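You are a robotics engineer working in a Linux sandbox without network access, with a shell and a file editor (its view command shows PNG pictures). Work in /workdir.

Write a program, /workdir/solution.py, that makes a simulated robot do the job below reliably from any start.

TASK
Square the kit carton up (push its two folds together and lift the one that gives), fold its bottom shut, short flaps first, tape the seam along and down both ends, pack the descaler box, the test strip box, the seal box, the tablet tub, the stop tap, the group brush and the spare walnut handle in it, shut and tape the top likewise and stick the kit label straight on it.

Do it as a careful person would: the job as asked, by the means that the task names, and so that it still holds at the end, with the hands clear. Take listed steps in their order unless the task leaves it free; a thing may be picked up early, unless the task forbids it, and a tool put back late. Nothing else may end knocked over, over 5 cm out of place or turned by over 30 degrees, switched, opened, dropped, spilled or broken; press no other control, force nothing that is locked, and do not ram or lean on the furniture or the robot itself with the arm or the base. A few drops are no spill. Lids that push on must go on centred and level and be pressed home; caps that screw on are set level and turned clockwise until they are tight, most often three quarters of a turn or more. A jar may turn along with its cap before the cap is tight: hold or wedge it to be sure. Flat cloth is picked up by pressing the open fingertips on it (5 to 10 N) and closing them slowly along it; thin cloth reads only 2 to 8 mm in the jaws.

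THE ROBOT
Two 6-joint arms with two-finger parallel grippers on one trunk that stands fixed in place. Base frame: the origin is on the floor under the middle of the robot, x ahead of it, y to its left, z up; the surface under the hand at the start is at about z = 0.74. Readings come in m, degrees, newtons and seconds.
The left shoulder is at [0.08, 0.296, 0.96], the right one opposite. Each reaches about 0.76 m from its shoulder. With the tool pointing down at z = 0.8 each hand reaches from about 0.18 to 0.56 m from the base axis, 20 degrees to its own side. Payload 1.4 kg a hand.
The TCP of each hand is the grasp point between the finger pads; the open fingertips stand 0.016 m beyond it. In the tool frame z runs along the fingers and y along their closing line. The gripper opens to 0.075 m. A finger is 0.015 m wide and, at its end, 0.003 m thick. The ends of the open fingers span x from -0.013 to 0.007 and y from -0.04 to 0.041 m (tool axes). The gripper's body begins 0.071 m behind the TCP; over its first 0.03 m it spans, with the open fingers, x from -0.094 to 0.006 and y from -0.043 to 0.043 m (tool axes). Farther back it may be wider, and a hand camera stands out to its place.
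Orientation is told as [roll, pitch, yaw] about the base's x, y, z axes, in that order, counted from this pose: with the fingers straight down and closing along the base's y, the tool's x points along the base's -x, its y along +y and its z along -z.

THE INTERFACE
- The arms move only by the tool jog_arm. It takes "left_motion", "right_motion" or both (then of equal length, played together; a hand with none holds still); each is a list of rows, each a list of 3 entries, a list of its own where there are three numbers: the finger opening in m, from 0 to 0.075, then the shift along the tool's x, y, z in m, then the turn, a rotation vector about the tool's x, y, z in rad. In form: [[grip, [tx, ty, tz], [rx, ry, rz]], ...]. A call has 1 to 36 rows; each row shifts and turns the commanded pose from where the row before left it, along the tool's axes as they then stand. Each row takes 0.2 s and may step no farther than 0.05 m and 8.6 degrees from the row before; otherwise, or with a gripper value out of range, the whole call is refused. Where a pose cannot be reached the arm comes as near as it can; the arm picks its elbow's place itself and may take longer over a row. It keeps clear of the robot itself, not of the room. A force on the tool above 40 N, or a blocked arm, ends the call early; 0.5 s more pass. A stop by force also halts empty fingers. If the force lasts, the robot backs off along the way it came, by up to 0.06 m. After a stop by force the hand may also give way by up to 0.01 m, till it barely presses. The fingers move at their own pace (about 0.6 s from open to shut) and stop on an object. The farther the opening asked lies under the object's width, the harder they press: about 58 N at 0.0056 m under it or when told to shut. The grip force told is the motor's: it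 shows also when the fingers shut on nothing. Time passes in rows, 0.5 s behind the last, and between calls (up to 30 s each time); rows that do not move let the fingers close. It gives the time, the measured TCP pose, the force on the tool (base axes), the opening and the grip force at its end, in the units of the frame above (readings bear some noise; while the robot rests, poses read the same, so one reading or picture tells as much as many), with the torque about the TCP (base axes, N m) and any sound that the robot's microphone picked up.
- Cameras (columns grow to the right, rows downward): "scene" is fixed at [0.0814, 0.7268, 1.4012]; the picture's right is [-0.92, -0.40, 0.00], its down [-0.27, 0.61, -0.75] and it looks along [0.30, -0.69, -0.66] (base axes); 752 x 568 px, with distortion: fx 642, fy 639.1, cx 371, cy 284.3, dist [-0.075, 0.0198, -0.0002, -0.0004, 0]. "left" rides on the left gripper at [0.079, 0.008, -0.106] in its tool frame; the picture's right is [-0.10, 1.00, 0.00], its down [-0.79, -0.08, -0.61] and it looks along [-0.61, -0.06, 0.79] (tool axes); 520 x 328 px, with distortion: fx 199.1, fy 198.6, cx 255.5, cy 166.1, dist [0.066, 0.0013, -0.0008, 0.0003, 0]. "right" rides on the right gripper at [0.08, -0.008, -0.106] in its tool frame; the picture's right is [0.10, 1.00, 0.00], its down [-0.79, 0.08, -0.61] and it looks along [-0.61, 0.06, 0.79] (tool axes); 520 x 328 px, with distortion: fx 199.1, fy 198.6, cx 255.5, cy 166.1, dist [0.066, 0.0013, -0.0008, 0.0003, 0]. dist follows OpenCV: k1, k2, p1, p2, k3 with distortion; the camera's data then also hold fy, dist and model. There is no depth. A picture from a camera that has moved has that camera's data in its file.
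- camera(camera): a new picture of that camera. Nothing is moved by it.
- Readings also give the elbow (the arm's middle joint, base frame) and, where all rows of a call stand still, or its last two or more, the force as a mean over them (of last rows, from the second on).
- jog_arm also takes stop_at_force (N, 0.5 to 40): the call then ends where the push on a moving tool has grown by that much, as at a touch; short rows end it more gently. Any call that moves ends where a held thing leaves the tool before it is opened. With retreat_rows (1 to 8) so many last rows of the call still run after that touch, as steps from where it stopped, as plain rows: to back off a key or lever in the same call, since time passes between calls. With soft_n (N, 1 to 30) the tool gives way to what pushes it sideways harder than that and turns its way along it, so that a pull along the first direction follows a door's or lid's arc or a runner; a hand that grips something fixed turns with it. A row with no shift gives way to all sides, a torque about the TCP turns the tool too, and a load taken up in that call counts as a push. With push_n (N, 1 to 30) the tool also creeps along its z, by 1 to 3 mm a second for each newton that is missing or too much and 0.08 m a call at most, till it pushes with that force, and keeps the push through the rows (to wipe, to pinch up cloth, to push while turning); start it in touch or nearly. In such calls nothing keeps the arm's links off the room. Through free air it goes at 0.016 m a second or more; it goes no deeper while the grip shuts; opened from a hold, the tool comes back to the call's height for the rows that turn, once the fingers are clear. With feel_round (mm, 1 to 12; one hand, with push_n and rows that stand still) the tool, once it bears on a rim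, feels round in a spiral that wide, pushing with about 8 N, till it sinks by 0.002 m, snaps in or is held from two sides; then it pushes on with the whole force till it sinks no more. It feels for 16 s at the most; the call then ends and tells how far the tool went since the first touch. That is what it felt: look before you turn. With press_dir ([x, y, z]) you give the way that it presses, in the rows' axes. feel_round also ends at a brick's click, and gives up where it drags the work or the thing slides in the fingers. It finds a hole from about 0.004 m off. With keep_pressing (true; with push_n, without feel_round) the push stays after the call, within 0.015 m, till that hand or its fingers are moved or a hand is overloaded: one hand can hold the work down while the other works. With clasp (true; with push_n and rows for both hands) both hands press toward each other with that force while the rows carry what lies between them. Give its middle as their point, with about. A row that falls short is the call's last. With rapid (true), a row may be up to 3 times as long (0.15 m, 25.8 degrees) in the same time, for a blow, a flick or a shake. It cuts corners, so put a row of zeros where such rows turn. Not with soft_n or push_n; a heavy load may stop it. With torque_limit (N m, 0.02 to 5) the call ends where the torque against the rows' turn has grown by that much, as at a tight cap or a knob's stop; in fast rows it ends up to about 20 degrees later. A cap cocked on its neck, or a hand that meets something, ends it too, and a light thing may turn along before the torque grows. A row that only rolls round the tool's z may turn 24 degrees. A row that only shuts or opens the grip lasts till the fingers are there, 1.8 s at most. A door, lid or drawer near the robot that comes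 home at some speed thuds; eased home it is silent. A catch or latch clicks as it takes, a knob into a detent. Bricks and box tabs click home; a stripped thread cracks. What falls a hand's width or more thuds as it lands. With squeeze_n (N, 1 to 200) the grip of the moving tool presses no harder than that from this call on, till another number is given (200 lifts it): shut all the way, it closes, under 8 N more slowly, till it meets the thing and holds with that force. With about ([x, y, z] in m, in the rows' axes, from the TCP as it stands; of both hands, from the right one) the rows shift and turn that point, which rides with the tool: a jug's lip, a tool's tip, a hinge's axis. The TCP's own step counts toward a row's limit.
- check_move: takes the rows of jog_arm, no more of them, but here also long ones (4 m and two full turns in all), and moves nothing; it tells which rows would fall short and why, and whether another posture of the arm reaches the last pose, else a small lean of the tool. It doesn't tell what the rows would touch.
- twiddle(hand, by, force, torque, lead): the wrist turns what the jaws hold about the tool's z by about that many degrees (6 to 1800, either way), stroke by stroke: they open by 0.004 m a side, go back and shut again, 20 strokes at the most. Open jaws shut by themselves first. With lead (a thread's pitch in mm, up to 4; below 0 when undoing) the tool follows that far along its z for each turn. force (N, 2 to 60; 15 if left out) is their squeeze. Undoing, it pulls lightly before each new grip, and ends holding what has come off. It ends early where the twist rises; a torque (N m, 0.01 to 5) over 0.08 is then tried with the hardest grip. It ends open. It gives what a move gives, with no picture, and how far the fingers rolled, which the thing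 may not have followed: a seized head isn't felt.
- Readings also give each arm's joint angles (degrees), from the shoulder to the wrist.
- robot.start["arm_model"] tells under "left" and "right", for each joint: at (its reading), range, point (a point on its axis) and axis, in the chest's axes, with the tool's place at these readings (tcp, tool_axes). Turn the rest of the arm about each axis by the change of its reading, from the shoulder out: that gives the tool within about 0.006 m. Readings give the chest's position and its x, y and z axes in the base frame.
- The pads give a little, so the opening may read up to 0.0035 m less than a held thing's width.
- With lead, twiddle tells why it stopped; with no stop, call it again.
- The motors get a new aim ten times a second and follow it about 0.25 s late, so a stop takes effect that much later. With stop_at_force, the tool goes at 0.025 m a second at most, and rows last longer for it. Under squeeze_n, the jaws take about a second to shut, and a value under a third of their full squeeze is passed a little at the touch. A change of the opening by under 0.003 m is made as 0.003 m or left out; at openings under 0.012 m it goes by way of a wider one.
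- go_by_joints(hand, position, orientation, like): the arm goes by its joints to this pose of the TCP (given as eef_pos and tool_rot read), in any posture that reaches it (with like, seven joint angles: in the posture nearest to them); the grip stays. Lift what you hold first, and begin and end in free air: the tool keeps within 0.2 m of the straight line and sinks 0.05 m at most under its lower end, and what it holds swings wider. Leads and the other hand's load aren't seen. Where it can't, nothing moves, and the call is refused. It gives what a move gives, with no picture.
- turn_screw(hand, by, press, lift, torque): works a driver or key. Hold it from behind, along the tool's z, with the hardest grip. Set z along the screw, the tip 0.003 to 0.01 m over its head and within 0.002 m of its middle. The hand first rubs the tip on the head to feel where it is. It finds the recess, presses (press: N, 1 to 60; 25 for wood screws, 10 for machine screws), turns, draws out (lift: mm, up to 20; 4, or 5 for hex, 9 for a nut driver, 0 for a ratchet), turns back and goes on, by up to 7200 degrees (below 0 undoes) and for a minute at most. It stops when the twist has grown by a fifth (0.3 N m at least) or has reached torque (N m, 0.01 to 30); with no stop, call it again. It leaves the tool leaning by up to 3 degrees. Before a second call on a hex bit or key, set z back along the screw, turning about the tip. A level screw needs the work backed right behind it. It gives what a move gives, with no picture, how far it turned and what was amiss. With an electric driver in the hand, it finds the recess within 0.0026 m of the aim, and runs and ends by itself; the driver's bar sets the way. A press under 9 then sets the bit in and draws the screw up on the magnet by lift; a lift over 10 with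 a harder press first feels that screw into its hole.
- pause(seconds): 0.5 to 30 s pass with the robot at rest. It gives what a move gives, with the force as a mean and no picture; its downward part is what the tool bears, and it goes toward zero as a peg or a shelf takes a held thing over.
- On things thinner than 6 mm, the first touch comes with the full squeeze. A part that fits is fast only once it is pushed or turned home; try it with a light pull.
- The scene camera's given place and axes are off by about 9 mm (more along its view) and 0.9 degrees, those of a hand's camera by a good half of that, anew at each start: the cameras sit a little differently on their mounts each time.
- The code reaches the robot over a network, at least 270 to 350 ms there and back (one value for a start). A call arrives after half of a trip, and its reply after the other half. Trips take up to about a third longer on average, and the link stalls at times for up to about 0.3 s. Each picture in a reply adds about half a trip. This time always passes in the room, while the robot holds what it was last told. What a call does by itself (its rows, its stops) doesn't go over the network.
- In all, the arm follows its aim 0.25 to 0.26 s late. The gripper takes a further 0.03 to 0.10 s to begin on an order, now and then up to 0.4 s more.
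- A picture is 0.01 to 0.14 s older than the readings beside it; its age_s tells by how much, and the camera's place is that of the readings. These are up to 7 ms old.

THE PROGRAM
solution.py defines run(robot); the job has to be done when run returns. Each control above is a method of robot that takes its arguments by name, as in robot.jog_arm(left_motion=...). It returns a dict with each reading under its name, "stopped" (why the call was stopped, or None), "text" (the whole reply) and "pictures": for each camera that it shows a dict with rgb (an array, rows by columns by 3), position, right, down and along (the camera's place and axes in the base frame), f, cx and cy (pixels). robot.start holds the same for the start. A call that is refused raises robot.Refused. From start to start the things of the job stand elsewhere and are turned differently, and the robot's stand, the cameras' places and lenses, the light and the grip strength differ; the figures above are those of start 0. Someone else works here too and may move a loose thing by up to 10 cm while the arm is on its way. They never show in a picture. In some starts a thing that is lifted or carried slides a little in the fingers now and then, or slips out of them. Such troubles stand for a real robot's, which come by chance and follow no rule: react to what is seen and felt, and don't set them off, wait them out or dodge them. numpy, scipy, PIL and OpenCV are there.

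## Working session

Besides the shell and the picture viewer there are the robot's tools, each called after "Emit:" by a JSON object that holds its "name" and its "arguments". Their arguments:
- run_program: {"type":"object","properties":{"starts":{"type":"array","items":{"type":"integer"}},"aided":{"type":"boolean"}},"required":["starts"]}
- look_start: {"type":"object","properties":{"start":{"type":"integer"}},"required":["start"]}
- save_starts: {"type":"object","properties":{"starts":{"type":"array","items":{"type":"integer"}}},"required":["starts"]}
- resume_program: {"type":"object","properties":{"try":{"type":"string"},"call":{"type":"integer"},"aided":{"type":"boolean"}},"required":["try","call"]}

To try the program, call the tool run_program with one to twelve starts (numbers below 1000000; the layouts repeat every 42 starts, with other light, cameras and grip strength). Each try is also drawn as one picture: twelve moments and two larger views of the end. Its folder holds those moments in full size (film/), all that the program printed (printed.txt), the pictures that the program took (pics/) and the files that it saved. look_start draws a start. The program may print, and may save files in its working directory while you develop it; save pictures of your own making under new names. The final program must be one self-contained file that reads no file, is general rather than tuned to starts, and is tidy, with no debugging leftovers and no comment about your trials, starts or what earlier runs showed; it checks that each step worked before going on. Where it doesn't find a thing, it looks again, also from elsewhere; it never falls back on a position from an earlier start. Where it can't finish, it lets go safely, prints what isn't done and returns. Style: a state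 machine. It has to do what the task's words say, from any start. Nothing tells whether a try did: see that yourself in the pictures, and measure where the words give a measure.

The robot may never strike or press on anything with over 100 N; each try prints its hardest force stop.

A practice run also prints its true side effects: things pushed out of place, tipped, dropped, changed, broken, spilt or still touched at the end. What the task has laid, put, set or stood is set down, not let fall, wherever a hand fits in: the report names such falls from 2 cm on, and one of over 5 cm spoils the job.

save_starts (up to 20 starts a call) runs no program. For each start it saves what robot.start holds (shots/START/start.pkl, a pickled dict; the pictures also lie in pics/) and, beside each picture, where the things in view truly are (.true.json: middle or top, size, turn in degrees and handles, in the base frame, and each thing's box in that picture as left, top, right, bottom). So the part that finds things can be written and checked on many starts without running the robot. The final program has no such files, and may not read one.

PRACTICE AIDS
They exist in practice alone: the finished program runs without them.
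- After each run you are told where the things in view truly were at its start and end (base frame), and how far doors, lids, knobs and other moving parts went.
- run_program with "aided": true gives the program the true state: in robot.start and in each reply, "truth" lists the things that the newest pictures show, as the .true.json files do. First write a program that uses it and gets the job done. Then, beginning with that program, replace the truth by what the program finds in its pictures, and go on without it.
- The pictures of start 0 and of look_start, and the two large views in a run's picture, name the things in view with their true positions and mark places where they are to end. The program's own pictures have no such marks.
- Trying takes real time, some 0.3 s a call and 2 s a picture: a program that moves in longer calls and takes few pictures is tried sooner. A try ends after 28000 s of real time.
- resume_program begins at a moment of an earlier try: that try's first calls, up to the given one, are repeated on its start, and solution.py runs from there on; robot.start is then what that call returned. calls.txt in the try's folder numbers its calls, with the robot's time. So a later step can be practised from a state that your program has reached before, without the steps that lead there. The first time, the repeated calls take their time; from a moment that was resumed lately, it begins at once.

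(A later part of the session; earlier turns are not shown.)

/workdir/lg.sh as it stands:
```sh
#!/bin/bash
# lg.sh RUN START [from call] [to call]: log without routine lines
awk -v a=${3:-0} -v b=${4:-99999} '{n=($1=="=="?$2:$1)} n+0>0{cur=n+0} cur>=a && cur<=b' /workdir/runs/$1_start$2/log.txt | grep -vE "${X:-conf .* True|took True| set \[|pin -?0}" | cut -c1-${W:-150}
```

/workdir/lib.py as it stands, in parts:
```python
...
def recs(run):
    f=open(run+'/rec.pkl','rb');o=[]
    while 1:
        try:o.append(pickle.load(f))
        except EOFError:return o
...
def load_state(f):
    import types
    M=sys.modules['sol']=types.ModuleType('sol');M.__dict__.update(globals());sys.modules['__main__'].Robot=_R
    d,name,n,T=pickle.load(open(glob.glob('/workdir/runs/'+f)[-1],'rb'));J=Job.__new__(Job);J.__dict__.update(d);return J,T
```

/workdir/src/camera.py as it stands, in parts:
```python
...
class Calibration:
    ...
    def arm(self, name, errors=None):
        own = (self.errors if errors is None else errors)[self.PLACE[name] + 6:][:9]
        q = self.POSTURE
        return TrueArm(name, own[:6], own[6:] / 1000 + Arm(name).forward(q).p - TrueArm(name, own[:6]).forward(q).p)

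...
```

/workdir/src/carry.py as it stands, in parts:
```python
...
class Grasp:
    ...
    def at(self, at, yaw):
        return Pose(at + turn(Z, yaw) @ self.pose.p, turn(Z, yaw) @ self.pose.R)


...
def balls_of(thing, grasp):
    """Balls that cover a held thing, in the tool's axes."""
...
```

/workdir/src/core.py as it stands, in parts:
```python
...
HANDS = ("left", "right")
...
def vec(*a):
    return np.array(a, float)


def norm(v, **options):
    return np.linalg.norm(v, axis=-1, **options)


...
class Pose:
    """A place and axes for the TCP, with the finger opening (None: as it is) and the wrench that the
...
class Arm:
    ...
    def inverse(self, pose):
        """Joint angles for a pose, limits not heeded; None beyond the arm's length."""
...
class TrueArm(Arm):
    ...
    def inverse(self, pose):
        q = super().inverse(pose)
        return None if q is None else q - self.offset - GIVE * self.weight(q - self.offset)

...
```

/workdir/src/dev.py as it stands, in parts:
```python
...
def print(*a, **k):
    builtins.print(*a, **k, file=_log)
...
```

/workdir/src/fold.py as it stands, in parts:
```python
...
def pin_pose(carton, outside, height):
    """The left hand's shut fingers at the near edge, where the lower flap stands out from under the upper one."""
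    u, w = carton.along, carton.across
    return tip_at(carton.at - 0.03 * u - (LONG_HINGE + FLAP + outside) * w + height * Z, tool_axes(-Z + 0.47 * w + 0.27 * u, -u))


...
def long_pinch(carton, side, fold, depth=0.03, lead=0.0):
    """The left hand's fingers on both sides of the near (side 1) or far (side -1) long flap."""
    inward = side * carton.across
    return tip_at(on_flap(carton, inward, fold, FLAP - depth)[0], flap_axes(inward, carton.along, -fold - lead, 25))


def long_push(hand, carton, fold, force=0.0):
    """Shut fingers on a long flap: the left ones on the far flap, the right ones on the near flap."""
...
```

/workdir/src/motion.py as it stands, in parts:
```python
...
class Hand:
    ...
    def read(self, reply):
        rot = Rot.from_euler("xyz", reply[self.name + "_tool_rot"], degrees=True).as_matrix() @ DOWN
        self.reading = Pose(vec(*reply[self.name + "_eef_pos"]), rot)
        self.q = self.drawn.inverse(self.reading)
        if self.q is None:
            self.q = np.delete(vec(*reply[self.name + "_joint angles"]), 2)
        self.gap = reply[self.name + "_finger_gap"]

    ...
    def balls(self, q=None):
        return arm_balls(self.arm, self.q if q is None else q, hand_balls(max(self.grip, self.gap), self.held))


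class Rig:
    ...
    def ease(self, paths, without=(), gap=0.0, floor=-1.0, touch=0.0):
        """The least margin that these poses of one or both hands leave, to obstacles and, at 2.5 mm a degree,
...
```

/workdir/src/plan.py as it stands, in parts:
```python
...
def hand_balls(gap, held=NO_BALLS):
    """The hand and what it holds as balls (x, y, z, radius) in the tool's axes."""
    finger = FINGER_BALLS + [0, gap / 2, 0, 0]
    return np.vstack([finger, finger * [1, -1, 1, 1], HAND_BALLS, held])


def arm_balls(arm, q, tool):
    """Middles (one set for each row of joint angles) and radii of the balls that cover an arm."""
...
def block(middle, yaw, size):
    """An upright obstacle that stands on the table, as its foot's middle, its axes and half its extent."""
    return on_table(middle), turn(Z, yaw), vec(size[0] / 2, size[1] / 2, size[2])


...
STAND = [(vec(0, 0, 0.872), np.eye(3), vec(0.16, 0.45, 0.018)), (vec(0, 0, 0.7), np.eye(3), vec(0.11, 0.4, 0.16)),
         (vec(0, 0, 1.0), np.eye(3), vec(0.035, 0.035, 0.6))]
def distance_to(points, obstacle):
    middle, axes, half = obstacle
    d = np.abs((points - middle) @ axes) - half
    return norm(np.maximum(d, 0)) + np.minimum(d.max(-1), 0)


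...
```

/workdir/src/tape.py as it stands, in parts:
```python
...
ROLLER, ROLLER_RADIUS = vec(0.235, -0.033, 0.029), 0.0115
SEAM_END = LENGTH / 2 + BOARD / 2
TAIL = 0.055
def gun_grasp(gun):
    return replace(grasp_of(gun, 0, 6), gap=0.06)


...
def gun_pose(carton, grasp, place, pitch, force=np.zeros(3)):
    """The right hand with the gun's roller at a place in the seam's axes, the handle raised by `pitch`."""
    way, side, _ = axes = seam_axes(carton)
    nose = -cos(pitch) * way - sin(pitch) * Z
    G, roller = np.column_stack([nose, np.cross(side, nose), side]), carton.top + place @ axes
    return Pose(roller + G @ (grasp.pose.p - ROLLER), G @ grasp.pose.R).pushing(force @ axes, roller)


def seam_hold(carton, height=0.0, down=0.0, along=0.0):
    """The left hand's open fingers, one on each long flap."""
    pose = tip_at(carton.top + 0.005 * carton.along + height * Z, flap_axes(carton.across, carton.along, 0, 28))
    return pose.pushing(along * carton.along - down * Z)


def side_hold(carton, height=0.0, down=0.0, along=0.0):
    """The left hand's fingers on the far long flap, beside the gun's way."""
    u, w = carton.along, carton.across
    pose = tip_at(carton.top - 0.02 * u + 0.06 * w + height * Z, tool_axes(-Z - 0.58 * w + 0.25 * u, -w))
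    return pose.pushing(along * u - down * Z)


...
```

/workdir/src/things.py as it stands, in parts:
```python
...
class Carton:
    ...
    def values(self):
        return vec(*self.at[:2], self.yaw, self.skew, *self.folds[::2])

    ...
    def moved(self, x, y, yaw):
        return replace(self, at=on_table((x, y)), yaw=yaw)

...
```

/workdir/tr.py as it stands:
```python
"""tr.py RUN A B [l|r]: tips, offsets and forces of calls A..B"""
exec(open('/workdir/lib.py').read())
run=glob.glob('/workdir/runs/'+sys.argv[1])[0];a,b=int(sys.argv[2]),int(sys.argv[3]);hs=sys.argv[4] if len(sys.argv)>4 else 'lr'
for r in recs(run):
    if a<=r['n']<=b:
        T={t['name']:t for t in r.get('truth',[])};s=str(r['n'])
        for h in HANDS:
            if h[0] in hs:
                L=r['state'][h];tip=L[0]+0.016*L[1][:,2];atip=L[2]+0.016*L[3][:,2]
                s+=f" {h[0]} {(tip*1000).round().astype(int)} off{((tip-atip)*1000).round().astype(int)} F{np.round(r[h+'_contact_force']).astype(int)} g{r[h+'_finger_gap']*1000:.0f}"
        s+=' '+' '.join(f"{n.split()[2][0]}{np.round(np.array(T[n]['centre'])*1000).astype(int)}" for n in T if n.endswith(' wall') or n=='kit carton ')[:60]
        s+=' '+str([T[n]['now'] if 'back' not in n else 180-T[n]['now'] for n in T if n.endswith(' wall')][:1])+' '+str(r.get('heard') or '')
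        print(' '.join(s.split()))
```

```bash
cd /workdir && python3 - <<'E'
exec(open('/workdir/lib.py').read())
for run,ns in (('083_start0',(419,420)),('083_start8',(976,977,1033,1034)),('083_start0',(738,739,740)),('083_start9',(580,581,582)),('083_start2',(475,476)),('083_start6',(479,480))):
    R={r['n']:r for r in recs('/workdir/runs/'+run)}
    for n in ns:
        r=R[n];print(run,n,(r['stopped'] or '')[:40])
        for h in HANDS:
            L=r['state'][h];print('   ',h[0],L[0].round(3),'z',L[1][:,2].round(2),'x',L[1][:,0].round(2),'aim',L[2].round(3),'q',np.delete(r[h+'_joint angles'],2).round().astype(int),np.round(r[h+'_contact_force']).astype(int))
E
W=170 ./lg.sh 083 0 235 450
```

```text
083_start0 419 
    l [0.442 0.163 0.752] z [-0.1  -0.51 -0.86] x [-0.99  0.05  0.09] aim [0.45  0.131 0.754] q [ 7 54 85 40 57  2] [ 0 11 11]
    r [ 0.41  -0.241  0.788] z [ 0.04  0.4  -0.91] x [-0.99  0.1   0.  ] aim [ 0.41  -0.249  0.786] q [ -2  38 104  35  65   4] [ 3 -1 -1]
083_start0 420 stopped in row 3 (left hand): the force 
    l [0.443 0.157 0.752] z [-0.1  -0.5  -0.86] x [-0.99  0.08  0.07] aim [0.45  0.131 0.754] q [ 8 54 84 40 57  2] [1 0 0]
    r [ 0.411 -0.238  0.788] z [ 0.04  0.4  -0.91] x [-0.99  0.1  -0.  ] aim [ 0.41  -0.249  0.786] q [ -2  38 104  35  64   4] [ 0  0 -1]
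083_start8 976 
    l [0.253 0.169 0.759] z [ 0.27 -0.23 -0.94] x [ 0.12  0.97 -0.2 ] aim [0.287 0.157 0.777] q [ 44  11 159 -11  91 -55] [-11   0  16]
    r [ 0.37  -0.155  0.769] z [ 0.01  0.37 -0.93] x [-1.    0.03  0.  ] aim [ 0.374 -0.152  0.768] q [ 13  35 114  24  69  20] [0 0 2]
083_start8 977 stopped in row 4 (left hand): the force 
    l [0.249 0.169 0.759] z [ 0.26 -0.23 -0.94] x [ 0.12  0.97 -0.2 ] aim [0.287 0.157 0.761] q [ 44  10 159 -10  90 -55] [-5 -1 10]
    r [ 0.369 -0.154  0.77 ] z [ 0.01  0.37 -0.93] x [-1.    0.03  0.  ] aim [ 0.374 -0.152  0.768] q [ 13  35 114  24  69  20] [0 0 0]
083_start8 1033 
    l [0.406 0.299 0.901] z [ 0.15 -0.95 -0.27] x [-0.61 -0.31  0.73] aim [0.405 0.3   0.902] q [-26  54  84  86  22  -3] [0 0 0]
    r [ 0.364 -0.074  0.902] z [ 0.25  0.94 -0.24] x [-0.58  0.35  0.74] aim [ 0.365 -0.072  0.902] q [ 11  30 147 -59  29 117] [0 1 1]
083_start8 1034 stopped in row 3 (left hand): the force 
    l [0.404 0.286 0.86 ] z [ 0.13 -0.97 -0.21] x [-0.74 -0.24  0.63] aim [0.401 0.276 0.832] q [-24  63  81  87  19 -17] [ 0  0 -1]
    r [ 0.366 -0.058  0.856] z [ 0.3   0.93 -0.21] x [-0.68  0.36  0.64] aim [ 0.367 -0.047  0.832] q [ 14  46 145 -81  34 117] [-2  0 -2]
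083_start0 738 
    l [0.328 0.138 0.832] z [-0.15 -0.97 -0.2 ] x [ 0.58 -0.25  0.78] aim [0.323 0.137 0.827] q [ -3  52 122  47  14  80] [0 4 0]
    r [ 0.326 -0.139  0.835] z [-0.14  0.97 -0.2 ] x [0.59 0.24 0.77] aim [ 0.323 -0.137  0.827] q [ -3  51 123  48  15  83] [-2 -4  2]
083_start0 739 
    l [0.324 0.175 0.837] z [-0.17 -0.96 -0.2 ] x [ 0.58 -0.26  0.77] aim [0.323 0.177 0.832] q [-11  55 117  64  22  64] [-1  0  0]
    r [ 0.321 -0.177  0.832] z [-0.17  0.96 -0.21] x [0.58 0.27 0.77] aim [ 0.323 -0.177  0.832] q [-11  56 117  65  23  66] [-2  3  2]
083_start0 740 stopped in row 7 (left hand): the arm wa
    l [0.318 0.21  0.854] z [ 0.01 -0.97 -0.26] x [-0.05 -0.26  0.96] aim [0.319 0.217 0.852] q [-19  49 121  56  21  34] [0 0 0]
    r [ 0.318 -0.213  0.851] z [ 0.02  0.96 -0.27] x [-0.05  0.27  0.96] aim [ 0.319 -0.217  0.852] q [-19  49 121  57  22  36] [0 0 0]
083_start9 580 
    l [0.332 0.136 0.833] z [ 0.19 -0.97 -0.17] x [-0.78 -0.25  0.58] aim [0.332 0.133 0.832] q [ -2  47 146 -57  11  80] [0 8 0]
    r [ 0.321 -0.145  0.832] z [ 0.27  0.95 -0.16] x [-0.75  0.31  0.58] aim [ 0.321 -0.142  0.832] q [ -2  51 146 -68  16  89] [ 0 -9  2]
083_start9 581 
    l [0.349 0.141 0.837] z [-0.14 -0.97 -0.19] x [ 0.59 -0.24  0.77] aim [0.343 0.137 0.827] q [ -3  53 117  53  14  83] [-3  6  5]
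    r [ 0.349 -0.14   0.839] z [-0.13  0.98 -0.18] x [0.59 0.22 0.78] aim [ 0.343 -0.137  0.827] q [ -1  54 112  58  14  84] [-1 -4  3]
083_start9 582 stopped in row 6 (left hand): the arm wa
    l [0.343 0.168 0.829] z [-0.18 -0.96 -0.22] x [ 0.58 -0.28  0.77] aim [0.343 0.177 0.832] q [ -9  57 113  64  22  72] [-1  0  1]
    r [ 0.342 -0.169  0.83 ] z [-0.17  0.96 -0.22] x [0.58 0.28 0.76] aim [ 0.343 -0.177  0.832] q [ -7  58 107  71  21  72] [ 0 -1 -1]
083_start2 475 
    l [0.493 0.067 1.   ] z [-0.07 -0.55 -0.83] x [-0.53 -0.69  0.5 ] aim [0.495 0.067 1.   ] q [12 49 40 84 54 75] [-4  0 -1]
    r [0.227 0.119 1.067] z [ 0.56  0.83 -0.08] x [ 0.51 -0.42 -0.75] aim [0.229 0.119 1.068] q [ 83  -5 132 -37 117 -40] [ 0 -1 -4]
083_start2 476 stopped in row 5 (right hand): the arm w
    l [0.494 0.067 1.   ] z [-0.07 -0.55 -0.83] x [-0.53 -0.68  0.5 ] aim [0.495 0.067 1.   ] q [13 49 40 84 54 75] [ 0 -1  0]
    r [0.264 0.09  1.152] z [ 0.53  0.82 -0.21] x [ 0.32 -0.43 -0.85] aim [0.268 0.093 1.188] q [ 72 -13 111   0 105 -28] [ 0  1 -4]
083_start6 479 
    l [0.424 0.058 0.951] z [-0.19 -0.5  -0.84] x [-0.66 -0.57  0.49] aim [0.469 0.046 0.944] q [16 44 61 80 58 62] [-12   8  18]
    r [0.392 0.014 1.036] z [ 0.88  0.46 -0.08] x [ 0.24 -0.58 -0.78] aim [0.308 0.11  1.04 ] q [ 52   5 132 -36 113 -33] [ 22 -18   4]
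083_start6 480 stopped in row 4 (right hand): the arm w
    l [0.413 0.057 0.959] z [-0.23 -0.53 -0.82] x [-0.7  -0.5   0.51] aim [0.469 0.046 0.944] q [16 44 61 82 55 56] [ 3  2 -1]
    r [0.384 0.007 1.029] z [ 0.94  0.35 -0.06] x [ 0.18 -0.63 -0.76] aim [0.278 0.127 1.027] q [ 56   7 133 -40 124 -34] [ 0 -2 -4]
== 235 414s place_flat
241 SEE q0.92 n3 348 -64 y-66 s1 f0/0 err [-4  3 -2] max 5 y-66 t0 th=2 
251 443s slide  y-91 t0 th=2 
== 251 443s place_flat
257 SEE q0.91 n3 407 -12 y-91 s1 f0/0 err [-2  2 -2] max 4 y-91 t0 th=2 
266 467s slide  y-95 t0 th=2 
== 266 467s place_flat
272 SEE q0.90 n3 418 -2 y-94 s1 f0/0 err [-4  6 -2] max 8 y-95 t0 th=2 
== 272 474s loosen
!! ["left hand out of reach, approached as far as the arm can: row 9 (row 9: the arm would meet the robot's body; short by 0.01 m and 3.0 degrees)"]
!! ["left hand out of reach, approached as far as the arm can: row 3 (row 3: the arm would meet the robot's body; short by 0.007 m and 1.0 degrees)"]
300 524s break_open  y-93 t0 th=2 
306 SEE q0.90 n3 434 32 y-93 s1 f0/0 err [-2  3 -2] max 5 y-93 t0 th=2 
== 306 530s square
314 554s push_square  y-93 t0 th=2 
320 SEE q0.90 n3 428 54 y-93 s1 f0/0 err [-7  8 -2] max 12 y-93 t0 th=2 
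== 320 562s place_flat
326 SEE q0.91 n3 433 49 y-92 s1 f0/0 err [-2  3 -2] max 5 y-93 t0 th=2 
339 591s slide  y-95 t0 th=2 
== 339 591s place_flat
345 SEE q0.91 n3 421 3 y-95 s1 f0/0 err [-2  3 -2] max 4 y-95 t0 th=2 
== 345 597s loosen
!! ["left hand out of reach, approached as far as the arm can: row 9 (row 9: the arm would meet the robot's body; short by 0.011 m and 4.0 degrees)"]
!! ["left hand out of reach, approached as far as the arm can: row 4 (row 4: the arm would meet the robot's body; short by 0.008 m and 2.0 degrees)"]
382 660s break_open  y-97 t0 th=2 
== 382 660s place_flat
388 SEE q0.91 n3 431 -2 y-96 s1 f0/0 err [-2  5 -2] max 6 y-97 t0 th=2 
== 388 667s loosen
409 705s break_open  y-97 t0 th=15 
415 SEE q0.93 n3 436 3 y-96 s11 f0/0 err [ 0  6 -6] max 12 y-97 t0 th=15 
== 415 712s square
Trouble in square: the move was stopped: stopped in row 3 (left hand): the force on the tool passed its limit at 40 N (the readings are from after the stop); the commande
== 420 724s recover
430 SEE q0.94 n3 437 23 y-96 s11 f0/0 err [ 1  5 -6] max 13 y-96 t0 th=15 
== 430 737s square
442 773s push_square  y-97 t0 th=131 
448 SEE q0.95 n3 431 30 y-96 s83 f0/0 err [-3  3  0] max 7 y-97 t0 th=85 
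== 448 779s stand_up
```

```bash
cd /workdir && python3 tr.py 083_start8 966 977 l | cut -c1-90; python3 tr.py 083_start0 273 300 l | cut -c1-90; grep -n "meet the robot" runs/083_start*/log.txt | cut -c1-170; sed -n 274,277p runs/083_start0/calls.txt | cut -c1-250
```

```text
966 l [267 155 780] off[-2 1 0] F[-2 1 2] g57 l[421 158 749] b[416 -47 752] [2.0]
967 l [266 155 780] off[-3 1 0] F[ 0 0 -1] g24 b[416 -47 752] l[421 158 749] [2.0]
968 l [268 154 781] off[0 0 1] F[ 1 -3 -1] g0 b[416 -47 752] l[421 158 749] [2.0]
969 l [268 155 753] off[-1 1 1] F[-1 1 3] g0 b[416 -47 752] l[421 158 749] [2.0]
970 l [268 155 744] off[-1 1 3] F[-3 1 8] g0 b[416 -47 752] l[421 158 749] [2.0]
971 l [268 155 744] off[-1 1 3] F[-2 0 8] g0 b[416 -47 752] l[421 158 749] [2.0]
972 l [255 168 751] off[-14 14 -13] F[ 0 1 -3] g0 b[416 -47 752] l[421 158 749] [2.0]
973 l [255 164 744] off[-16 10 -6] F[-11 3 22] g0 b[416 -47 752] l[421 158 749] [2.0]
974 l [256 164 744] off[-23 11 -10] F[-9 1 12] g0 b[416 -47 752] l[421 158 749] [2.0]
975 l [256 165 744] off[-30 11 -14] F[-7 -1 8] g0 b[416 -47 752] l[421 158 749] [2.0]
976 l [257 165 744] off[-37 12 -18] F[-11 0 16] g0 b[416 -47 752] l[421 158 749] [2.0]
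977 l [253 165 744] off[-41 12 -3] F[-5 -1 10] g0 b[416 -47 752] l[421 158 749] [2.0]
273 l [272 39 787] off[5 0 7] F[ 0 -1 -1] g57 l[426 27 749] [2.0]
274 l [272 39 787] off[ 5 -1 7] F[-1 2 2] g24 b[ 406 -177 752] l[426 27 749] [2.0]
275 l [264 42 775] off[-4 2 -5] F[1 0 2] g0 b[ 406 -177 752] l[426 27 749] [2.0]
276 l [266 42 776] off[-2 2 -4] F[ 1 -1 -1] g0 b[ 406 -177 752] l[426 27 749] [2.0]
277 l [268 40 779] off[ 0 0 -1] F[ 0 0 -1] g0 b[ 406 -177 752] l[426 27 749] [2.0]
278 l [268 38 756] off[ 0 -2 4] F[-1 -1 0] g0 b[ 406 -177 752] l[426 27 749] [2.0]
279 l [269 38 745] off[ 1 -2 4] F[0 0 1] g0 b[ 406 -177 752] l[426 27 749] [2.0]
280 l [268 37 744] off[ 1 -2 3] F[ 0 -1 4] g0 b[ 406 -177 752] l[426 27 749] [2.0]
281 l [265 47 759] off[-3 7 -5] F[ 2 -3 -2] g0 b[ 406 -177 752] l[426 27 749] [2.0]
282 l [267 46 746] off[-3 6 -4] F[-1 0 1] g0 b[ 406 -177 752] l[426 27 749] [2.0]
283 l [273 46 748] off[-4 7 -6] F[ 1 -2 0] g0 b[ 406 -177 752] l[426 27 749] [2.0]
284 l [280 46 749] off[-5 8 -6] F[0 1 0] g0 b[ 406 -177 752] l[426 27 749] [2.0]
285 l [288 46 750] off[-5 8 -6] F[0 3 0] g0 b[ 406 -177 752] l[426 27 749] [2.0]
286 l [288 45 745] off[-4 7 -2] F[-3 2 7] g0 b[ 406 -177 752] l[426 27 749] [2.0]
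287 l [288 44 744] off[-4 6 -3] F[-2 1 11] g1 b[ 406 -177 752] l[426 27 749] [2.0]
288 l [263 46 759] off[-5 6 -5] F[ 2 -1 -2] g0 b[ 407 -178 752] l[427 26 749] [2.0]
289 l [264 48 745] off[-6 8 -6] F[ 0 -2 1] g0 b[ 407 -178 752] l[427 26 749] [2.0]
290 l [274 47 748] off[-5 8 -6] F[ 0 0 -1] g0 b[ 407 -178 752] l[427 26 749] [2.0]
291 l [283 46 750] off[-5 7 -6] F[-2 3 2] g0 b[ 407 -178 752] l[427 26 749] [2.0]
292 l [292 45 751] off[-4 7 -6] F[-1 3 1] g0 b[ 407 -178 752] l[427 26 749] [2.0]
293 l [296 42 749] off[-1 4 2] F[-4 3 10] g0 b[ 410 -181 752] l[431 23 749] [2.0]
294 l [296 41 749] off[0 4 2] F[-4 2 16] g1 b[ 410 -181 752] l[431 23 749] [2.0]
295 l [296 42 749] off[0 4 2] F[-3 1 14] g1 b[ 410 -181 752] l[431 23 749] [2.0]
296 l [299 47 752] off[3 9 5] F[-7 2 21] g1 b[ 400 -158 855] l[401 47 844] [2.0]
297 l [308 62 758] off[11 25 11] F[-7 4 25] g1 b[ 408 -127 888] l[406 75 855] [2.0]
298 l [294 59 742] off[-3 22 -5] F[-3 2 14] g0 b[ 428 -141 752] l[438 64 749] [2.0]
299 l [294 59 742] off[-3 22 -5] F[-2 1 14] g0 l[438 64 749] b[ 428 -141 752] [2.0]
300 l [277 47 795] off[-2 7 -5] F[ 0 0 -1] g0 l[438 64 749] b[ 428 -141 752] [2.0]
runs/083_start0/log.txt:40:!! ["left hand out of reach, approached as far as the arm can: row 9 (row 9: the arm would meet the robot's body; short by 0.01 m and 3.0 degre
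runs/083_start0/log.txt:41:!! ["left hand out of reach, approached as far as the arm can: row 3 (row 3: the arm would meet the robot's body; short by 0.007 m and 1.0 degr
runs/083_start0/log.txt:56:!! ["left hand out of reach, approached as far as the arm can: row 9 (row 9: the arm would meet the robot's body; short by 0.011 m and 4.0 degr
runs/083_start0/log.txt:57:!! ["left hand out of reach, approached as far as the arm can: row 4 (row 4: the arm would meet the robot's body; short by 0.008 m and 2.0 degr
runs/083_start16/log.txt:20:!! ["left hand out of reach, approached as far as the arm can: row 3 (row 3: the arm would meet the robot's body; short by 0.01 m and 0.0 degr
runs/083_start16/log.txt:21:!! ["left hand out of reach, approached as far as the arm can: row 1 (row 1: the arm would meet the robot's body; short by 0.024 m and 0.0 deg
runs/083_start16/log.txt:22:!! ["left hand out of reach, approached as far as the arm can: row 1 (row 1: the arm would meet the robot's body; short by 0.024 m and 0.0 deg
runs/083_start16/log.txt:26:!! ["left hand out of reach, approached as far as the arm can: row 1 (row 1: the arm would meet the robot's body; short by 0.007 m and 0.0 deg
runs/083_start16/log.txt:27:!! ["left hand out of reach, approached as far as the arm can: row 1 (row 1: the arm would meet the robot's body; short by 0.038 m and 1.0 deg
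runs/083_start16/log.txt:28:!! ["left hand out of reach, approached as far as the arm can: row 1 (row 1: the arm would meet the robot's body; short by 0.038 m and 1.0 deg
runs/083_start16/log.txt:29:!! ["left hand out of reach, approached as far as the arm can: row 1 (row 1: the arm would meet the robot's body; short by 0.009 m and 1.0 deg
runs/083_start16/log.txt:33:!! ["left hand out of reach, approached as far as the arm can: row 1 (row 1: the arm would meet the robot's body; short by 0.009 m and 1.0 deg
runs/083_start16/log.txt:34:!! ["left hand out of reach, approached as far as the arm can: row 1 (row 1: the arm would meet the robot's body; short by 0.014 m and 1.0 deg
runs/083_start16/log.txt:35:!! ["left hand out of reach, approached as far as the arm can: row 1 (row 1: the arm would meet the robot's body; short by 0.014 m and 1.0 deg
runs/083_start16/log.txt:36:!! ["left hand out of reach, approached as far as the arm can: row 1 (row 1: the arm would meet the robot's body; short by 0.014 m and 1.0 deg
runs/083_start16/log.txt:37:!! ["left hand out of reach, approached as far as the arm can: row 1 (row 1: the arm would meet the robot's body; short by 0.024 m and 1.0 deg
runs/083_start16/log.txt:38:!! ["left hand out of reach, approached as far as the arm can: row 1 (row 1: the arm would meet the robot's body; short by 0.029 m and 1.0 deg
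runs/083_start16/log.txt:39:!! ["left hand out of reach, approached as far as the arm can: row 1 (row 1: the arm would meet the robot's body; short by 0.029 m and 1.0 deg
runs/083_start16/log.txt:40:!! ["left hand out of reach, approached as far as the arm can: row 1 (row 1: the arm would meet the robot's body; short by 0.029 m and 1.0 deg
runs/083_start3/log.txt:13:!! ["left hand out of reach, approached as far as the arm can: row 9 (row 9: the arm would meet the robot's body; short by 0.004 m and 2.0 degr
runs/083_start8/log.txt:166:!! ["left hand out of reach, approached as far as the arm can: row 4 (row 4: the arm would meet the robot's body; short by 0.003 m and 1.0 deg
274 481.1 s jog_arm
275 482.3 s jog_arm
276 483.3 s jog_arm
277 484.3 s jog_arm
```

```bash
cd /workdir && python3 - <<'E'
exec(open('/workdir/lib.py').read())
import re
for run,st,ns in (('083_start0','state_740*',(738,739,740)),('083_start9','state_582*',(580,581,582))):
    J,T=load_state(run+'/'+st)
    R={r['n']:r for r in recs('/workdir/runs/'+run)}
    print([(t.name[-6:],t.at[:2].round(2).tolist()) for t in J.items])
    for n in ns:
        r=R[n];h=J.left;h.read(r)
        m,rad=h.balls();d=[(round((distance_to(m[0],t.block())-rad).min()*1000),t.name[-6:]) for t in J.items]
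        print(n,sorted(d)[:2],'table',round((m[0,:,2]-rad).min()*1000-740),'stand',[round((distance_to(m[0],b)-rad).min()*1000) for b in STAND],r['time_s'],r['stopped'],r.get('heard'))
E
grep -c . runs/083_start0/calls.txt; ls runs/083_start0/pics | tail -3; cat runs/083_start0/printed.txt | head
```

```text
[('er box', [0.34, 0.44]), ('ip box', [0.23, 0.4]), ('al box', [0.25, 0.3]), ('et tub', [0.23, 0.48]), ('op tap', [0.46, 0.48]), (' brush', [0.35, 0.5]), ('handle', [0.52, 0.43])]
738 [(26, 'al box'), (65, 'er box')] table 13 stand [76, 112, 247] 1324.3 None None
739 [(18, 'al box'), (26, 'er box')] table 12 stand [72, 109, 258] 1326.4 None None
740 [(7, 'er box'), (21, 'al box')] table 35 stand [80, 114, 264] 1328.8 stopped in row 7 (left hand): the arm was blocked; the commanded pose is now the measured one None
[('er box', [0.53, 0.43]), ('ip box', [0.26, 0.35]), ('al box', [0.37, 0.44]), ('et tub', [0.28, 0.44]), ('op tap', [0.46, 0.45]), (' brush', [0.62, 0.36]), ('handle', [0.53, 0.29])]
580 [(52, 'ip box'), (83, 'et tub')] table 21 stand [62, 117, 242] 1008.6 None None
581 [(58, 'ip box'), (64, 'al box')] table 17 stand [75, 111, 246] 1013.8 None None
582 [(33, 'al box'), (35, 'ip box')] table 9 stand [71, 108, 254] 1015.9 stopped in row 6 (left hand): the arm was blocked; the commanded pose is now the measured one None
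1266
989_right.png
990_scene.json
990_scene.png
```

```bash
cd /workdir && python3 - <<'E'
exec(open('/workdir/lib.py').read())
J,T=load_state('083_start0/state_272*');h=J.left
def stand(J,h,P,gap=0):
    q=h.arm.inverse(P);m,rad=arm_balls(h.arm,q,hand_balls(gap));D=np.array([distance_to(m[0],b)-rad for b in STAND]);i=np.unravel_index(D.argmin(),D.shape)
    return round(D.min()*1000),tuple(map(int,i)),m[0][i[1]].round(3),q.round()
for x in (0.418,0.44):
  for o,z in ((0.016,0.04),(0.016,0.001)):
    print(x,o,z,stand(J,h,pin_pose(J.carton.moved(x,-0.002,-94),o,z)))
for s in (1,2,3,6,8,9):
    f=sorted(glob.glob(f'runs/083_start{s}/state_*loosen*'))[0];K,_=load_state(f[5:]);print(s,K.bench.values[:3],K.carton.values[:3],stand(K,K.left,pin_pose(K.carton,0.016,0.04)))
E
W=210 X=zzz ./lg.sh 083 16 101 275 | grep -vE "conf .* True" | cut -c1-120 | sed 's/left hand out of reach, approached as far as the arm can//' | head -50
```

```text
0.418 0.016 0.04 (7, (0, 20), array([ 0.197, -0.001,  0.877]), array([ 64.,  16., 139.,  -3., 103., -38.]))
0.418 0.016 0.001 (-7, (0, 8), array([0.188, 0.045, 0.91 ]), array([ 64.,  25., 141., -13., 103., -38.]))
0.44 0.016 0.04 (29, (0, 20), array([ 0.219, -0.001,  0.877]), array([ 61.,  17., 137.,  -3., 101., -41.]))
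0.44 0.016 0.001 (12, (0, 8), array([0.21 , 0.045, 0.91 ]), array([ 61.,  26., 139., -13., 101., -41.]))
1 [  0.44   0.   -90.  ] [  0.451  -0.003 -91.5  ] (40, (0, 20), array([ 0.23 , -0.012,  0.877]), array([ 58.,  22., 131.,   3., 103., -40.]))
2 [  0.44   0.   -96.  ] [  0.452  -0.002 -93.   ] (41, (0, 20), array([ 0.231, -0.005,  0.877]), array([ 58.,  18., 136.,  -3., 101., -36.]))
3 [  0.44   0.08 -90.  ] [  0.443   0.073 -90.   ] (32, (0, 20), array([0.222, 0.059, 0.877]), array([ 55.,  10., 147.,  -6., 104., -44.]))
6 [  0.44   0.   -90.  ] [  0.448  -0.004 -90.75 ] (37, (0, 20), array([ 0.227, -0.016,  0.877]), array([ 58.,  22., 132.,   3., 101., -38.]))
8 [  0.42   0.12 -90.  ] [  0.421   0.12  -91.5  ] (10, (0, 20), array([0.2  , 0.111, 0.877]), array([ 48.,   1., 160.,  -9.,  97., -52.]))
9 [  0.44   0.02 -90.  ] [  0.445   0.012 -89.64 ] (34, (0, 20), array([ 0.224, -0.004,  0.877]), array([ 61.,  18., 136.,  -2., 103., -34.]))
== 101 146s clear
111 took True r z[-0.3  0.  -1. ] tw0 gap22
116 set [ 0.26 -0.64] -1,3,0 
119 conf roup brush False q-0.14 12,-92,-1
123 spot roup brush True q0.71 -2,-2,-0
123 took False l z[ 0.  0. -1.] tw0 gap75
133 took True l z[ 0.  0. -1.] tw0 gap18
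138 set [0.23 0.5 ] 2,2,0 
147 took True l z[ 0.  0. -1.] tw0 gap34
152 set [0.22 0.43] -1,0,0 
163 took True l z[ 0.  0. -1.] tw0 gap50
169 set [0.31 0.44] 1,0,0 
!! [": row 3 (row 3: the arm would meet the robot's body; short 
!! [": row 1 (row 1: the arm would meet the robot's body; short 
!! [": row 1 (row 1: the arm would meet the robot's body; short 
183 spot scaler box True q0.79 -2,-1,1
183 took False l z[ 0.6  0.  -0.8] tw0 gap74
!! [": row 1 (row 1: the arm would meet the robot's body; short 
!! [": row 1 (row 1: the arm would meet the robot's body; short 
!! [": row 1 (row 1: the arm would meet the robot's body; short 
!! [": row 1 (row 1: the arm would meet the robot's body; short 
198 spot scaler box True q0.79 -3,-1,2
198 took False l z[ 0.6  0.  -0.8] tw0 gap74
!! [": row 1 (row 1: the arm would meet the robot's body; short 
!! [": row 1 (row 1: the arm would meet the robot's body; short 
!! [": row 1 (row 1: the arm would meet the robot's body; short 
!! [": row 1 (row 1: the arm would meet the robot's body; short 
!! [": row 1 (row 1: the arm would meet the robot's body; short 
!! [": row 1 (row 1: the arm would meet the robot's body; short 
!! [": row 1 (row 1: the arm would meet the robot's body; short 
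!! [": row 1 (row 1: the arm would meet the robot's body; short 
213 spot scaler box True q0.79 -2,-1,-0
213 took False l z[ 0.5  0.  -0.9] tw0 gap74
223 took True l z[ 0.5  0.  -0.9] tw14 gap48
229 set [0.25 0.32] 0,1,0 
240 took True l z[ 0.  0. -1.] tw0 gap24
245 set [0.35 0.5 ] 2,-1,0 
255 took True l z[ 0.  0. -1.] tw0 gap52
260 set [0.52 0.48] -1,-1,-0 
269 took True l z[-0.7  0.  -0.7] tw-33 gap31
275 set [0.52 0.36] -4,12,0 
== 275 447s place_flat
```

```bash
cd /workdir && python3 - <<'E'
exec(open('/workdir/lib.py').read())
import re
def stand(arm,q,gap=0):
    m,rad=arm_balls(arm,q,hand_balls(gap));D=np.array([distance_to(m[0],b)-rad for b in STAND]);i=np.unravel_index(D.argmin(),D.shape)
    return round(D.min()*1000),tuple(map(int,i)),m[0][i[1]].round(3).tolist()
for run,st,ns in (('083_start0','state_272*',(273,277,278,279,280)),('083_start16','state_275*',range(171,181))):
    J,T=load_state(run+'/'+st);h=J.left;R={r['n']:r for r in recs('runs/'+run)}
    for n in ns:
        r=R[n];h.read(r);L=r['state']['left'];qa=h.arm.inverse(Pose(L[2],L[3]))
        print(n,'read drawn',stand(h.drawn,h.q,h.gap),'true',stand(h.arm,h.q,h.gap)[:2],'aim drawn',stand(h.drawn,qa,h.gap)[:2],'true',stand(h.arm,qa,h.gap)[:2],round(norm(L[0]-L[2])*1000))
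E
```

```text
273 read drawn (9, (0, 20), [0.199, -0.007, 0.889]) true (15, (0, 20)) aim drawn (0, (0, 20)) true (7, (0, 20)) 8
277 read drawn (0, (0, 20), [0.19, -0.004, 0.88]) true (6, (0, 20)) aim drawn (0, (0, 20)) true (7, (0, 20)) 1
278 read drawn (0, (0, 20), [0.19, -0.006, 0.857]) true (3, (0, 8)) aim drawn (-2, (0, 8)) true (0, (0, 8)) 5
279 read drawn (-8, (0, 8), [0.183, 0.043, 0.915]) true (-5, (0, 8)) aim drawn (-10, (0, 8)) true (-7, (0, 8)) 4
280 read drawn (-8, (0, 8), [0.183, 0.044, 0.914]) true (-5, (0, 8)) aim drawn (-10, (0, 8)) true (-7, (0, 8)) 4
171 read drawn (7, (0, 17), [0.187, 0.116, 0.852]) true (5, (0, 17)) aim drawn (8, (0, 17)) true (5, (0, 17)) 2
172 read drawn (7, (0, 17), [0.187, 0.116, 0.852]) true (5, (0, 17)) aim drawn (8, (0, 17)) true (5, (0, 17)) 2
173 read drawn (10, (0, 18), [0.193, 0.111, 0.844]) true (9, (0, 18)) aim drawn (11, (0, 18)) true (9, (0, 18)) 2
174 read drawn (10, (0, 18), [0.192, 0.11, 0.844]) true (8, (0, 18)) aim drawn (11, (0, 18)) true (9, (0, 18)) 2
175 read drawn (13, (0, 18), [0.195, 0.11, 0.844]) true (11, (0, 18)) aim drawn (11, (0, 18)) true (9, (0, 18)) 1
176 read drawn (18, (0, 18), [0.192, 0.115, 0.827]) true (18, (0, 18)) aim drawn (25, (0, 25)) true (13, (0, 25)) 24
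177 read drawn (18, (0, 18), [0.192, 0.115, 0.827]) true (18, (0, 18)) aim drawn (25, (0, 25)) true (13, (0, 25)) 24
178 read drawn (18, (0, 18), [0.192, 0.115, 0.827]) true (18, (0, 18)) aim drawn (25, (0, 25)) true (13, (0, 25)) 24
179 read drawn (11, (0, 17), [0.191, 0.114, 0.854]) true (8, (0, 17)) aim drawn (8, (0, 17)) true (5, (0, 17)) 3
180 read drawn (46, (0, 15), [0.132, 0.161, 0.944]) true (50, (0, 15)) aim drawn (47, (0, 15)) true (51, (0, 15)) 1
```

```bash
cd /workdir && W=170 ./lg.sh 083 2 395 500;  tail -n 14 runs/083_start2/stroke.txt; W=170 ./lg.sh 083 6 430 500; cat runs/083_start6/stroke.txt
```

```text
399 SEE q0.92 n3 467 -28 y-30 s90 f47/47 err [-2  2  1] max 5 y-29 t90 th=88 bb=47 fb=47 lb=89 rb=89 
== 399 724s take_gun
403 conf tape gun False q0.75 1,0,2
407 spot tape gun True q0.64 0,5,2
== 413 755s tape_seam
Trouble in tape_seam: the move was stopped: stopped in row 5 (right hand): the arm was blocked; the commanded pose is now the measured one
== 476 849s recover
!! reach 477 left 3 6 -50.0 [0.495 0.078 1.037] None
493 SEE q0.81 n3 470 -31 y-30 s88 f47/47 err [-1  0  1] max 3 y-29 t90 th=88 bb=90 fb=90 lb=90 rb=90 
== 493 884s tape_seam
Traceback (most recent call last):
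  File "solution.py", line 2499, in run
    try: _run(robot)
         ~~~~^^^^^^^
  File "solution.py", line 2493, in run
    job=drive(robot)
  File "solution.py", line 2433, in drive
    was=state.__name__;state=job.step(state)
                             ~~~~~~~~^^^^^^^
  File "solution.py", line 2317, in step
    return state()
  File "solution.py", line 2212, in tape_seam
    self.draw_tape()
    ~~~~~~~~~~~~~~^^
  File "solution.py", line 1916, in draw_tape
    stroke = Stroke(self)
  File "solution.py", line 1804, in __init__
    self.rig, self.carton, self.grasp = rig, rig.carton, rig.right.holds[1]
                                                         ~~~~~~~~~~~~~~~^^^
TypeError: 'NoneType' object is not subscriptable

460 [118 13] a32 H2 V1 at 121 -1 7 true 128 -11 5 g22 C -2 1 -1 
461 [122 13] a32 H2 V1 at 124 1 3 true 131 -9 -1 g22 C -2 1 -1 
462 [126 -7] a32 H0 V1 at 125 5 -21 true 133 -5 -24 g22 C -2 1 -1 
463 [125 -7] a32 H0 V1 at 128 6 -15 true 132 -2 -18 g22 C -2 1 -1 
464 [128 -7] a32 H-3 V1 at 127 7 -5 true 133 -1 -8 g22 C -2 1 -1 rip
465 [127 -7] a32 H-7 V1 at 126 4 -5 true 133 -1 -8 g22 C -2 -0 -1 
466 [126 -15] a32 H-7 V2 at 127 2 -15 true 133 -3 -17 g22 C -2 -0 -1 
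467 [126 -22] a32 H-7 V2 at 127 1 -23 true 132 -4 -24 g22 C -2 -0 -1 rip
468 [126 -30] a32 H-7 V2 at 127 1 -30 true 132 -4 -31 g22 C -2 -0 -1 
469 [126 -38] a32 H-7 V2 at 127 -0 -39 true 132 -6 -41 g22 C -2 -0 -1 
470 [126 -46] a32 H-7 V2 at 127 -0 -47 true 132 -7 -48 g22 C -2 -0 -1 rip
471 [126 -46] a41 H-6 V0 at 127 -4 -38 true 132 -8 -40 g22 C -2 -0 -1 rip
472 [129 -46] a49 H-6 V0 at 127 -4 -38 true 133 -11 -38 g22 C -2 -0 -1 snap
474 [166 -46] a49 H0 V0 at 169 -1 -44 true 176 -7 -48 g22 C -2 1 -1 
430 pressed -41 24 6 g0 | 39 -25 5 g0 |  th=92 bb=90 fb=90 lb=90 rb=90 
432 791s press_long  y-30 t90 th=89 bb=47 fb=48 lb=90 rb=88 
438 SEE q0.91 n3 456 -25 y-29 s90 f47/47 err [0 3 1] max 3 y-30 t90 th=89 bb=47 fb=48 lb=90 rb=88 
== 438 798s take_gun
442 conf tape gun False q0.79 3,1,2
446 spot tape gun True q0.63 -1,6,2
== 453 830s tape_seam
!! reach 453 left 16 17 -5.6 [ 0.454 -0.024  1.029] [39. 52. 18. 84. 93. 10.]
!! reach 454 right 25 26 -50.0 [ 0.688 -0.15   1.083] None
!! reach 456 right 0 2 -50.0 [ 0.681 -0.146  1.075] None
Trouble in tape_seam: the move was stopped: stopped in row 4 (right hand): the arm was blocked; the commanded pose is now the measured one
== 480 885s recover
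!! reach 481 left 5 6 -10.4 [0.42  0.076 1.008] [14. 47. 43. 98. 55. 54.]
498 SEE q0.95 n3 308 71 y-47 s87 f47/47 err [-11   5   1] max 16 y-51 t90 th=88 bb=90 fb=90 lb=90 rb=90 
== 498 922s tape_seam
Traceback (most recent call last):
  File "solution.py", line 2499, in run
    try: _run(robot)
         ~~~~^^^^^^^
  File "solution.py", line 2493, in run
    job=drive(robot)
  File "solution.py", line 2433, in drive
    was=state.__name__;state=job.step(state)
                             ~~~~~~~~^^^^^^^
  File "solution.py", line 2317, in step
    return state()
  File "solution.py", line 2212, in tape_seam
    self.draw_tape()
    ~~~~~~~~~~~~~~^^
  File "solution.py", line 1916, in draw_tape
    stroke = Stroke(self)
  File "solution.py", line 1804, in __init__
    self.rig, self.carton, self.grasp = rig, rig.carton, rig.right.holds[1]
                                                         ~~~~~~~~~~~~~~~^^^
TypeError: 'NoneType' object is not subscriptable

457 [-158 -55] a106 H0 V0 at -165 -0 -67 true -136 10 -67 g22 C 0 3 -1 
458 [-158 -55] a106 H0 V0 at -168 -3 -46 true -137 10 -55 g22 C 0 3 -1 
459 [-138 -55] a106 H0 V0 at -187 -8 -40 true -138 17 -73 g22 C 0 3 -1 
460 [-134 -55] a106 H3 V0 at -190 -10 -33 true -126 28 -117 g22 C 10 3 -1 
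462 [-134 -55] a106 H7 V0 at -140 11 -82 true -127 16 -94 g22 C 10 3 -1 
463 [-140 -49] a106 H7 V0 at -128 9 -56 true -128 6 -50 g22 C 10 3 -1 rip
465 [-120 8] a102 H1 V1 at -122 -1 -1 true -122 -6 5 g22 C 10 3 -1 rip
466 [-120 8] a100 H2 V4 at -121 2 -1 true -121 -2 5 g22 C 10 3 -1 rip
467 [-120 8] a100 H2 V8 at -126 12 -31 true -128 6 -28 g22 C 10 3 -1 
468 [-112 8] a98 H2 V9 at -125 13 -53 true -129 7 -52 g22 C 10 3 -1 rip
469 [-100 8] a94 H2 V10 at -124 11 -53 true -129 8 -51 g22 C 10 3 -1 
472 [-82 -55] a87 H2 V7 at -53 11 -103 true -57 4 -101 g22 C 85 174 -1 
473 [-65 -57] a81 H2 V7 at -53 10 -108 true -54 4 -106 g22 C 85 174 -1 
474 [-47 -59] a76 H2 V7 at -53 11 -109 true -55 6 -107 g22 C 90 174 -1 snap
475 [-29 -61] a70 H2 V7 at -53 16 -104 true -56 11 -104 g22 C 105 172 -1 
476 [-11 -63] a65 H2 V7 at -44 25 -98 true -47 20 -98 g22 C 128 171 -1 
477 [6 -65] a60 H2 V7 at -26 36 -92 true -30 31 -94 g22 C 156 165 -1 
478 [24 -67] a54 H2 V7 at -19 46 -86 true -24 43 -88 g22 C 168 163 -1 
479 [42 -69] a49 H2 V7 at -15 53 -79 true -16 54 -83 g22 C 175 161 -1 
```

```bash
cd /workdir && cat > tmp/ts.py <<'E'
exec(open('/workdir/lib.py').read())
J,T=load_state(sys.argv[1]);J.robot=None
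wall, grasp = SEAM_END + ROLLER_RADIUS, gun_grasp(J.gun)
places = ((-wall - 0.04, -0.04, 106), (-wall, 0.012, 104), (wall - 0.02, 0.012, 34), (wall, -TAIL, 32), (wall + 0.02, -TAIL, 62),(wall+.03,.06,60))
J.right.held=balls_of(J.gun,grasp)
print('R: start edge mid down cut away | L: hover hold side pinch push')
for x,y,yaw in eval(sys.argv[2]):
    c=replace(J.carton.moved(x,y,yaw),skew=90.)
    R=[J.ease({J.right:[gun_pose(c,grasp,vec(a,0,u),p)]},['carton']) for a,u,p in places]
    L=[J.ease({J.left:[p]},['carton']) for p in (seam_hold(c,0.085),seam_hold(c),side_hold(c),long_pinch(c,1,29,-0.02),long_push(J.left,c,20)+0.02*(Z+c.across))]
    print(x,y,yaw,(np.array(R)*1000).round().astype(int),(np.array(L)*1000).round().astype(int))
E
python3 tmp/ts.py '083_start6/state_438*' '[(x,y,w) for x in (.40,.43,.46) for y in (-.03,.02) for w in (-45,-35,-28)]'
```

```text
R: start edge mid down cut away | L: hover hold side pinch push
0.4 -0.03 -45 [ 40  40 -24 -38  15   5] [40 40 18 40 40]
0.4 -0.03 -35 [ 40  40 -29 -47  27  12] [40 40 40 40 40]
0.4 -0.03 -28 [ 40  40 -32 -56  29  11] [40 40 40 40 40]
0.4 0.02 -45 [ 40  40 -26 -45   6  -4] [40 40 15 40 40]
0.4 0.02 -35 [ 40  40 -34 -52   9  -3] [40 40 40 40 40]
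0.4 0.02 -28 [ 40  40 -36 -51  19   4] [40 40 40 40 40]
0.43 -0.03 -45 [ 40  40  -6 -18  39  28] [ 38  40 -16  18  40]
0.43 -0.03 -35 [ 40  40  -9 -28  40  29] [38 40 39 40 40]
0.43 -0.03 -28 [-14  40  -2 -25  40  40] [35 40 40 40 40]
0.43 0.02 -45 [ 40  40 -12 -27  26  17] [ 40  40 -10  28  40]
0.43 0.02 -35 [ 40  40 -11 -30  33  21] [40 40 34 40 40]
0.43 0.02 -28 [-125   39  -14  -32   38   24] [40 40 40 40 40]
0.46 -0.03 -45 [40 40 14  1 40 40] [-125   40 -125 -125   40]
0.46 -0.03 -35 [15 40 13 -4 40 40] [-125   40   16 -125   40]
0.46 -0.03 -28 [-125 -125   28    5   40   40] [-125   40   40   28   40]
0.46 0.02 -45 [40 40  2 -8 40 33] [  40   40 -125  -11   40]
0.46 0.02 -35 [ 17  40   6 -10  40  40] [40 40 13 36 40]
0.46 0.02 -28 [-125 -125    9   -9   40   40] [40 40 40 40 40]
```

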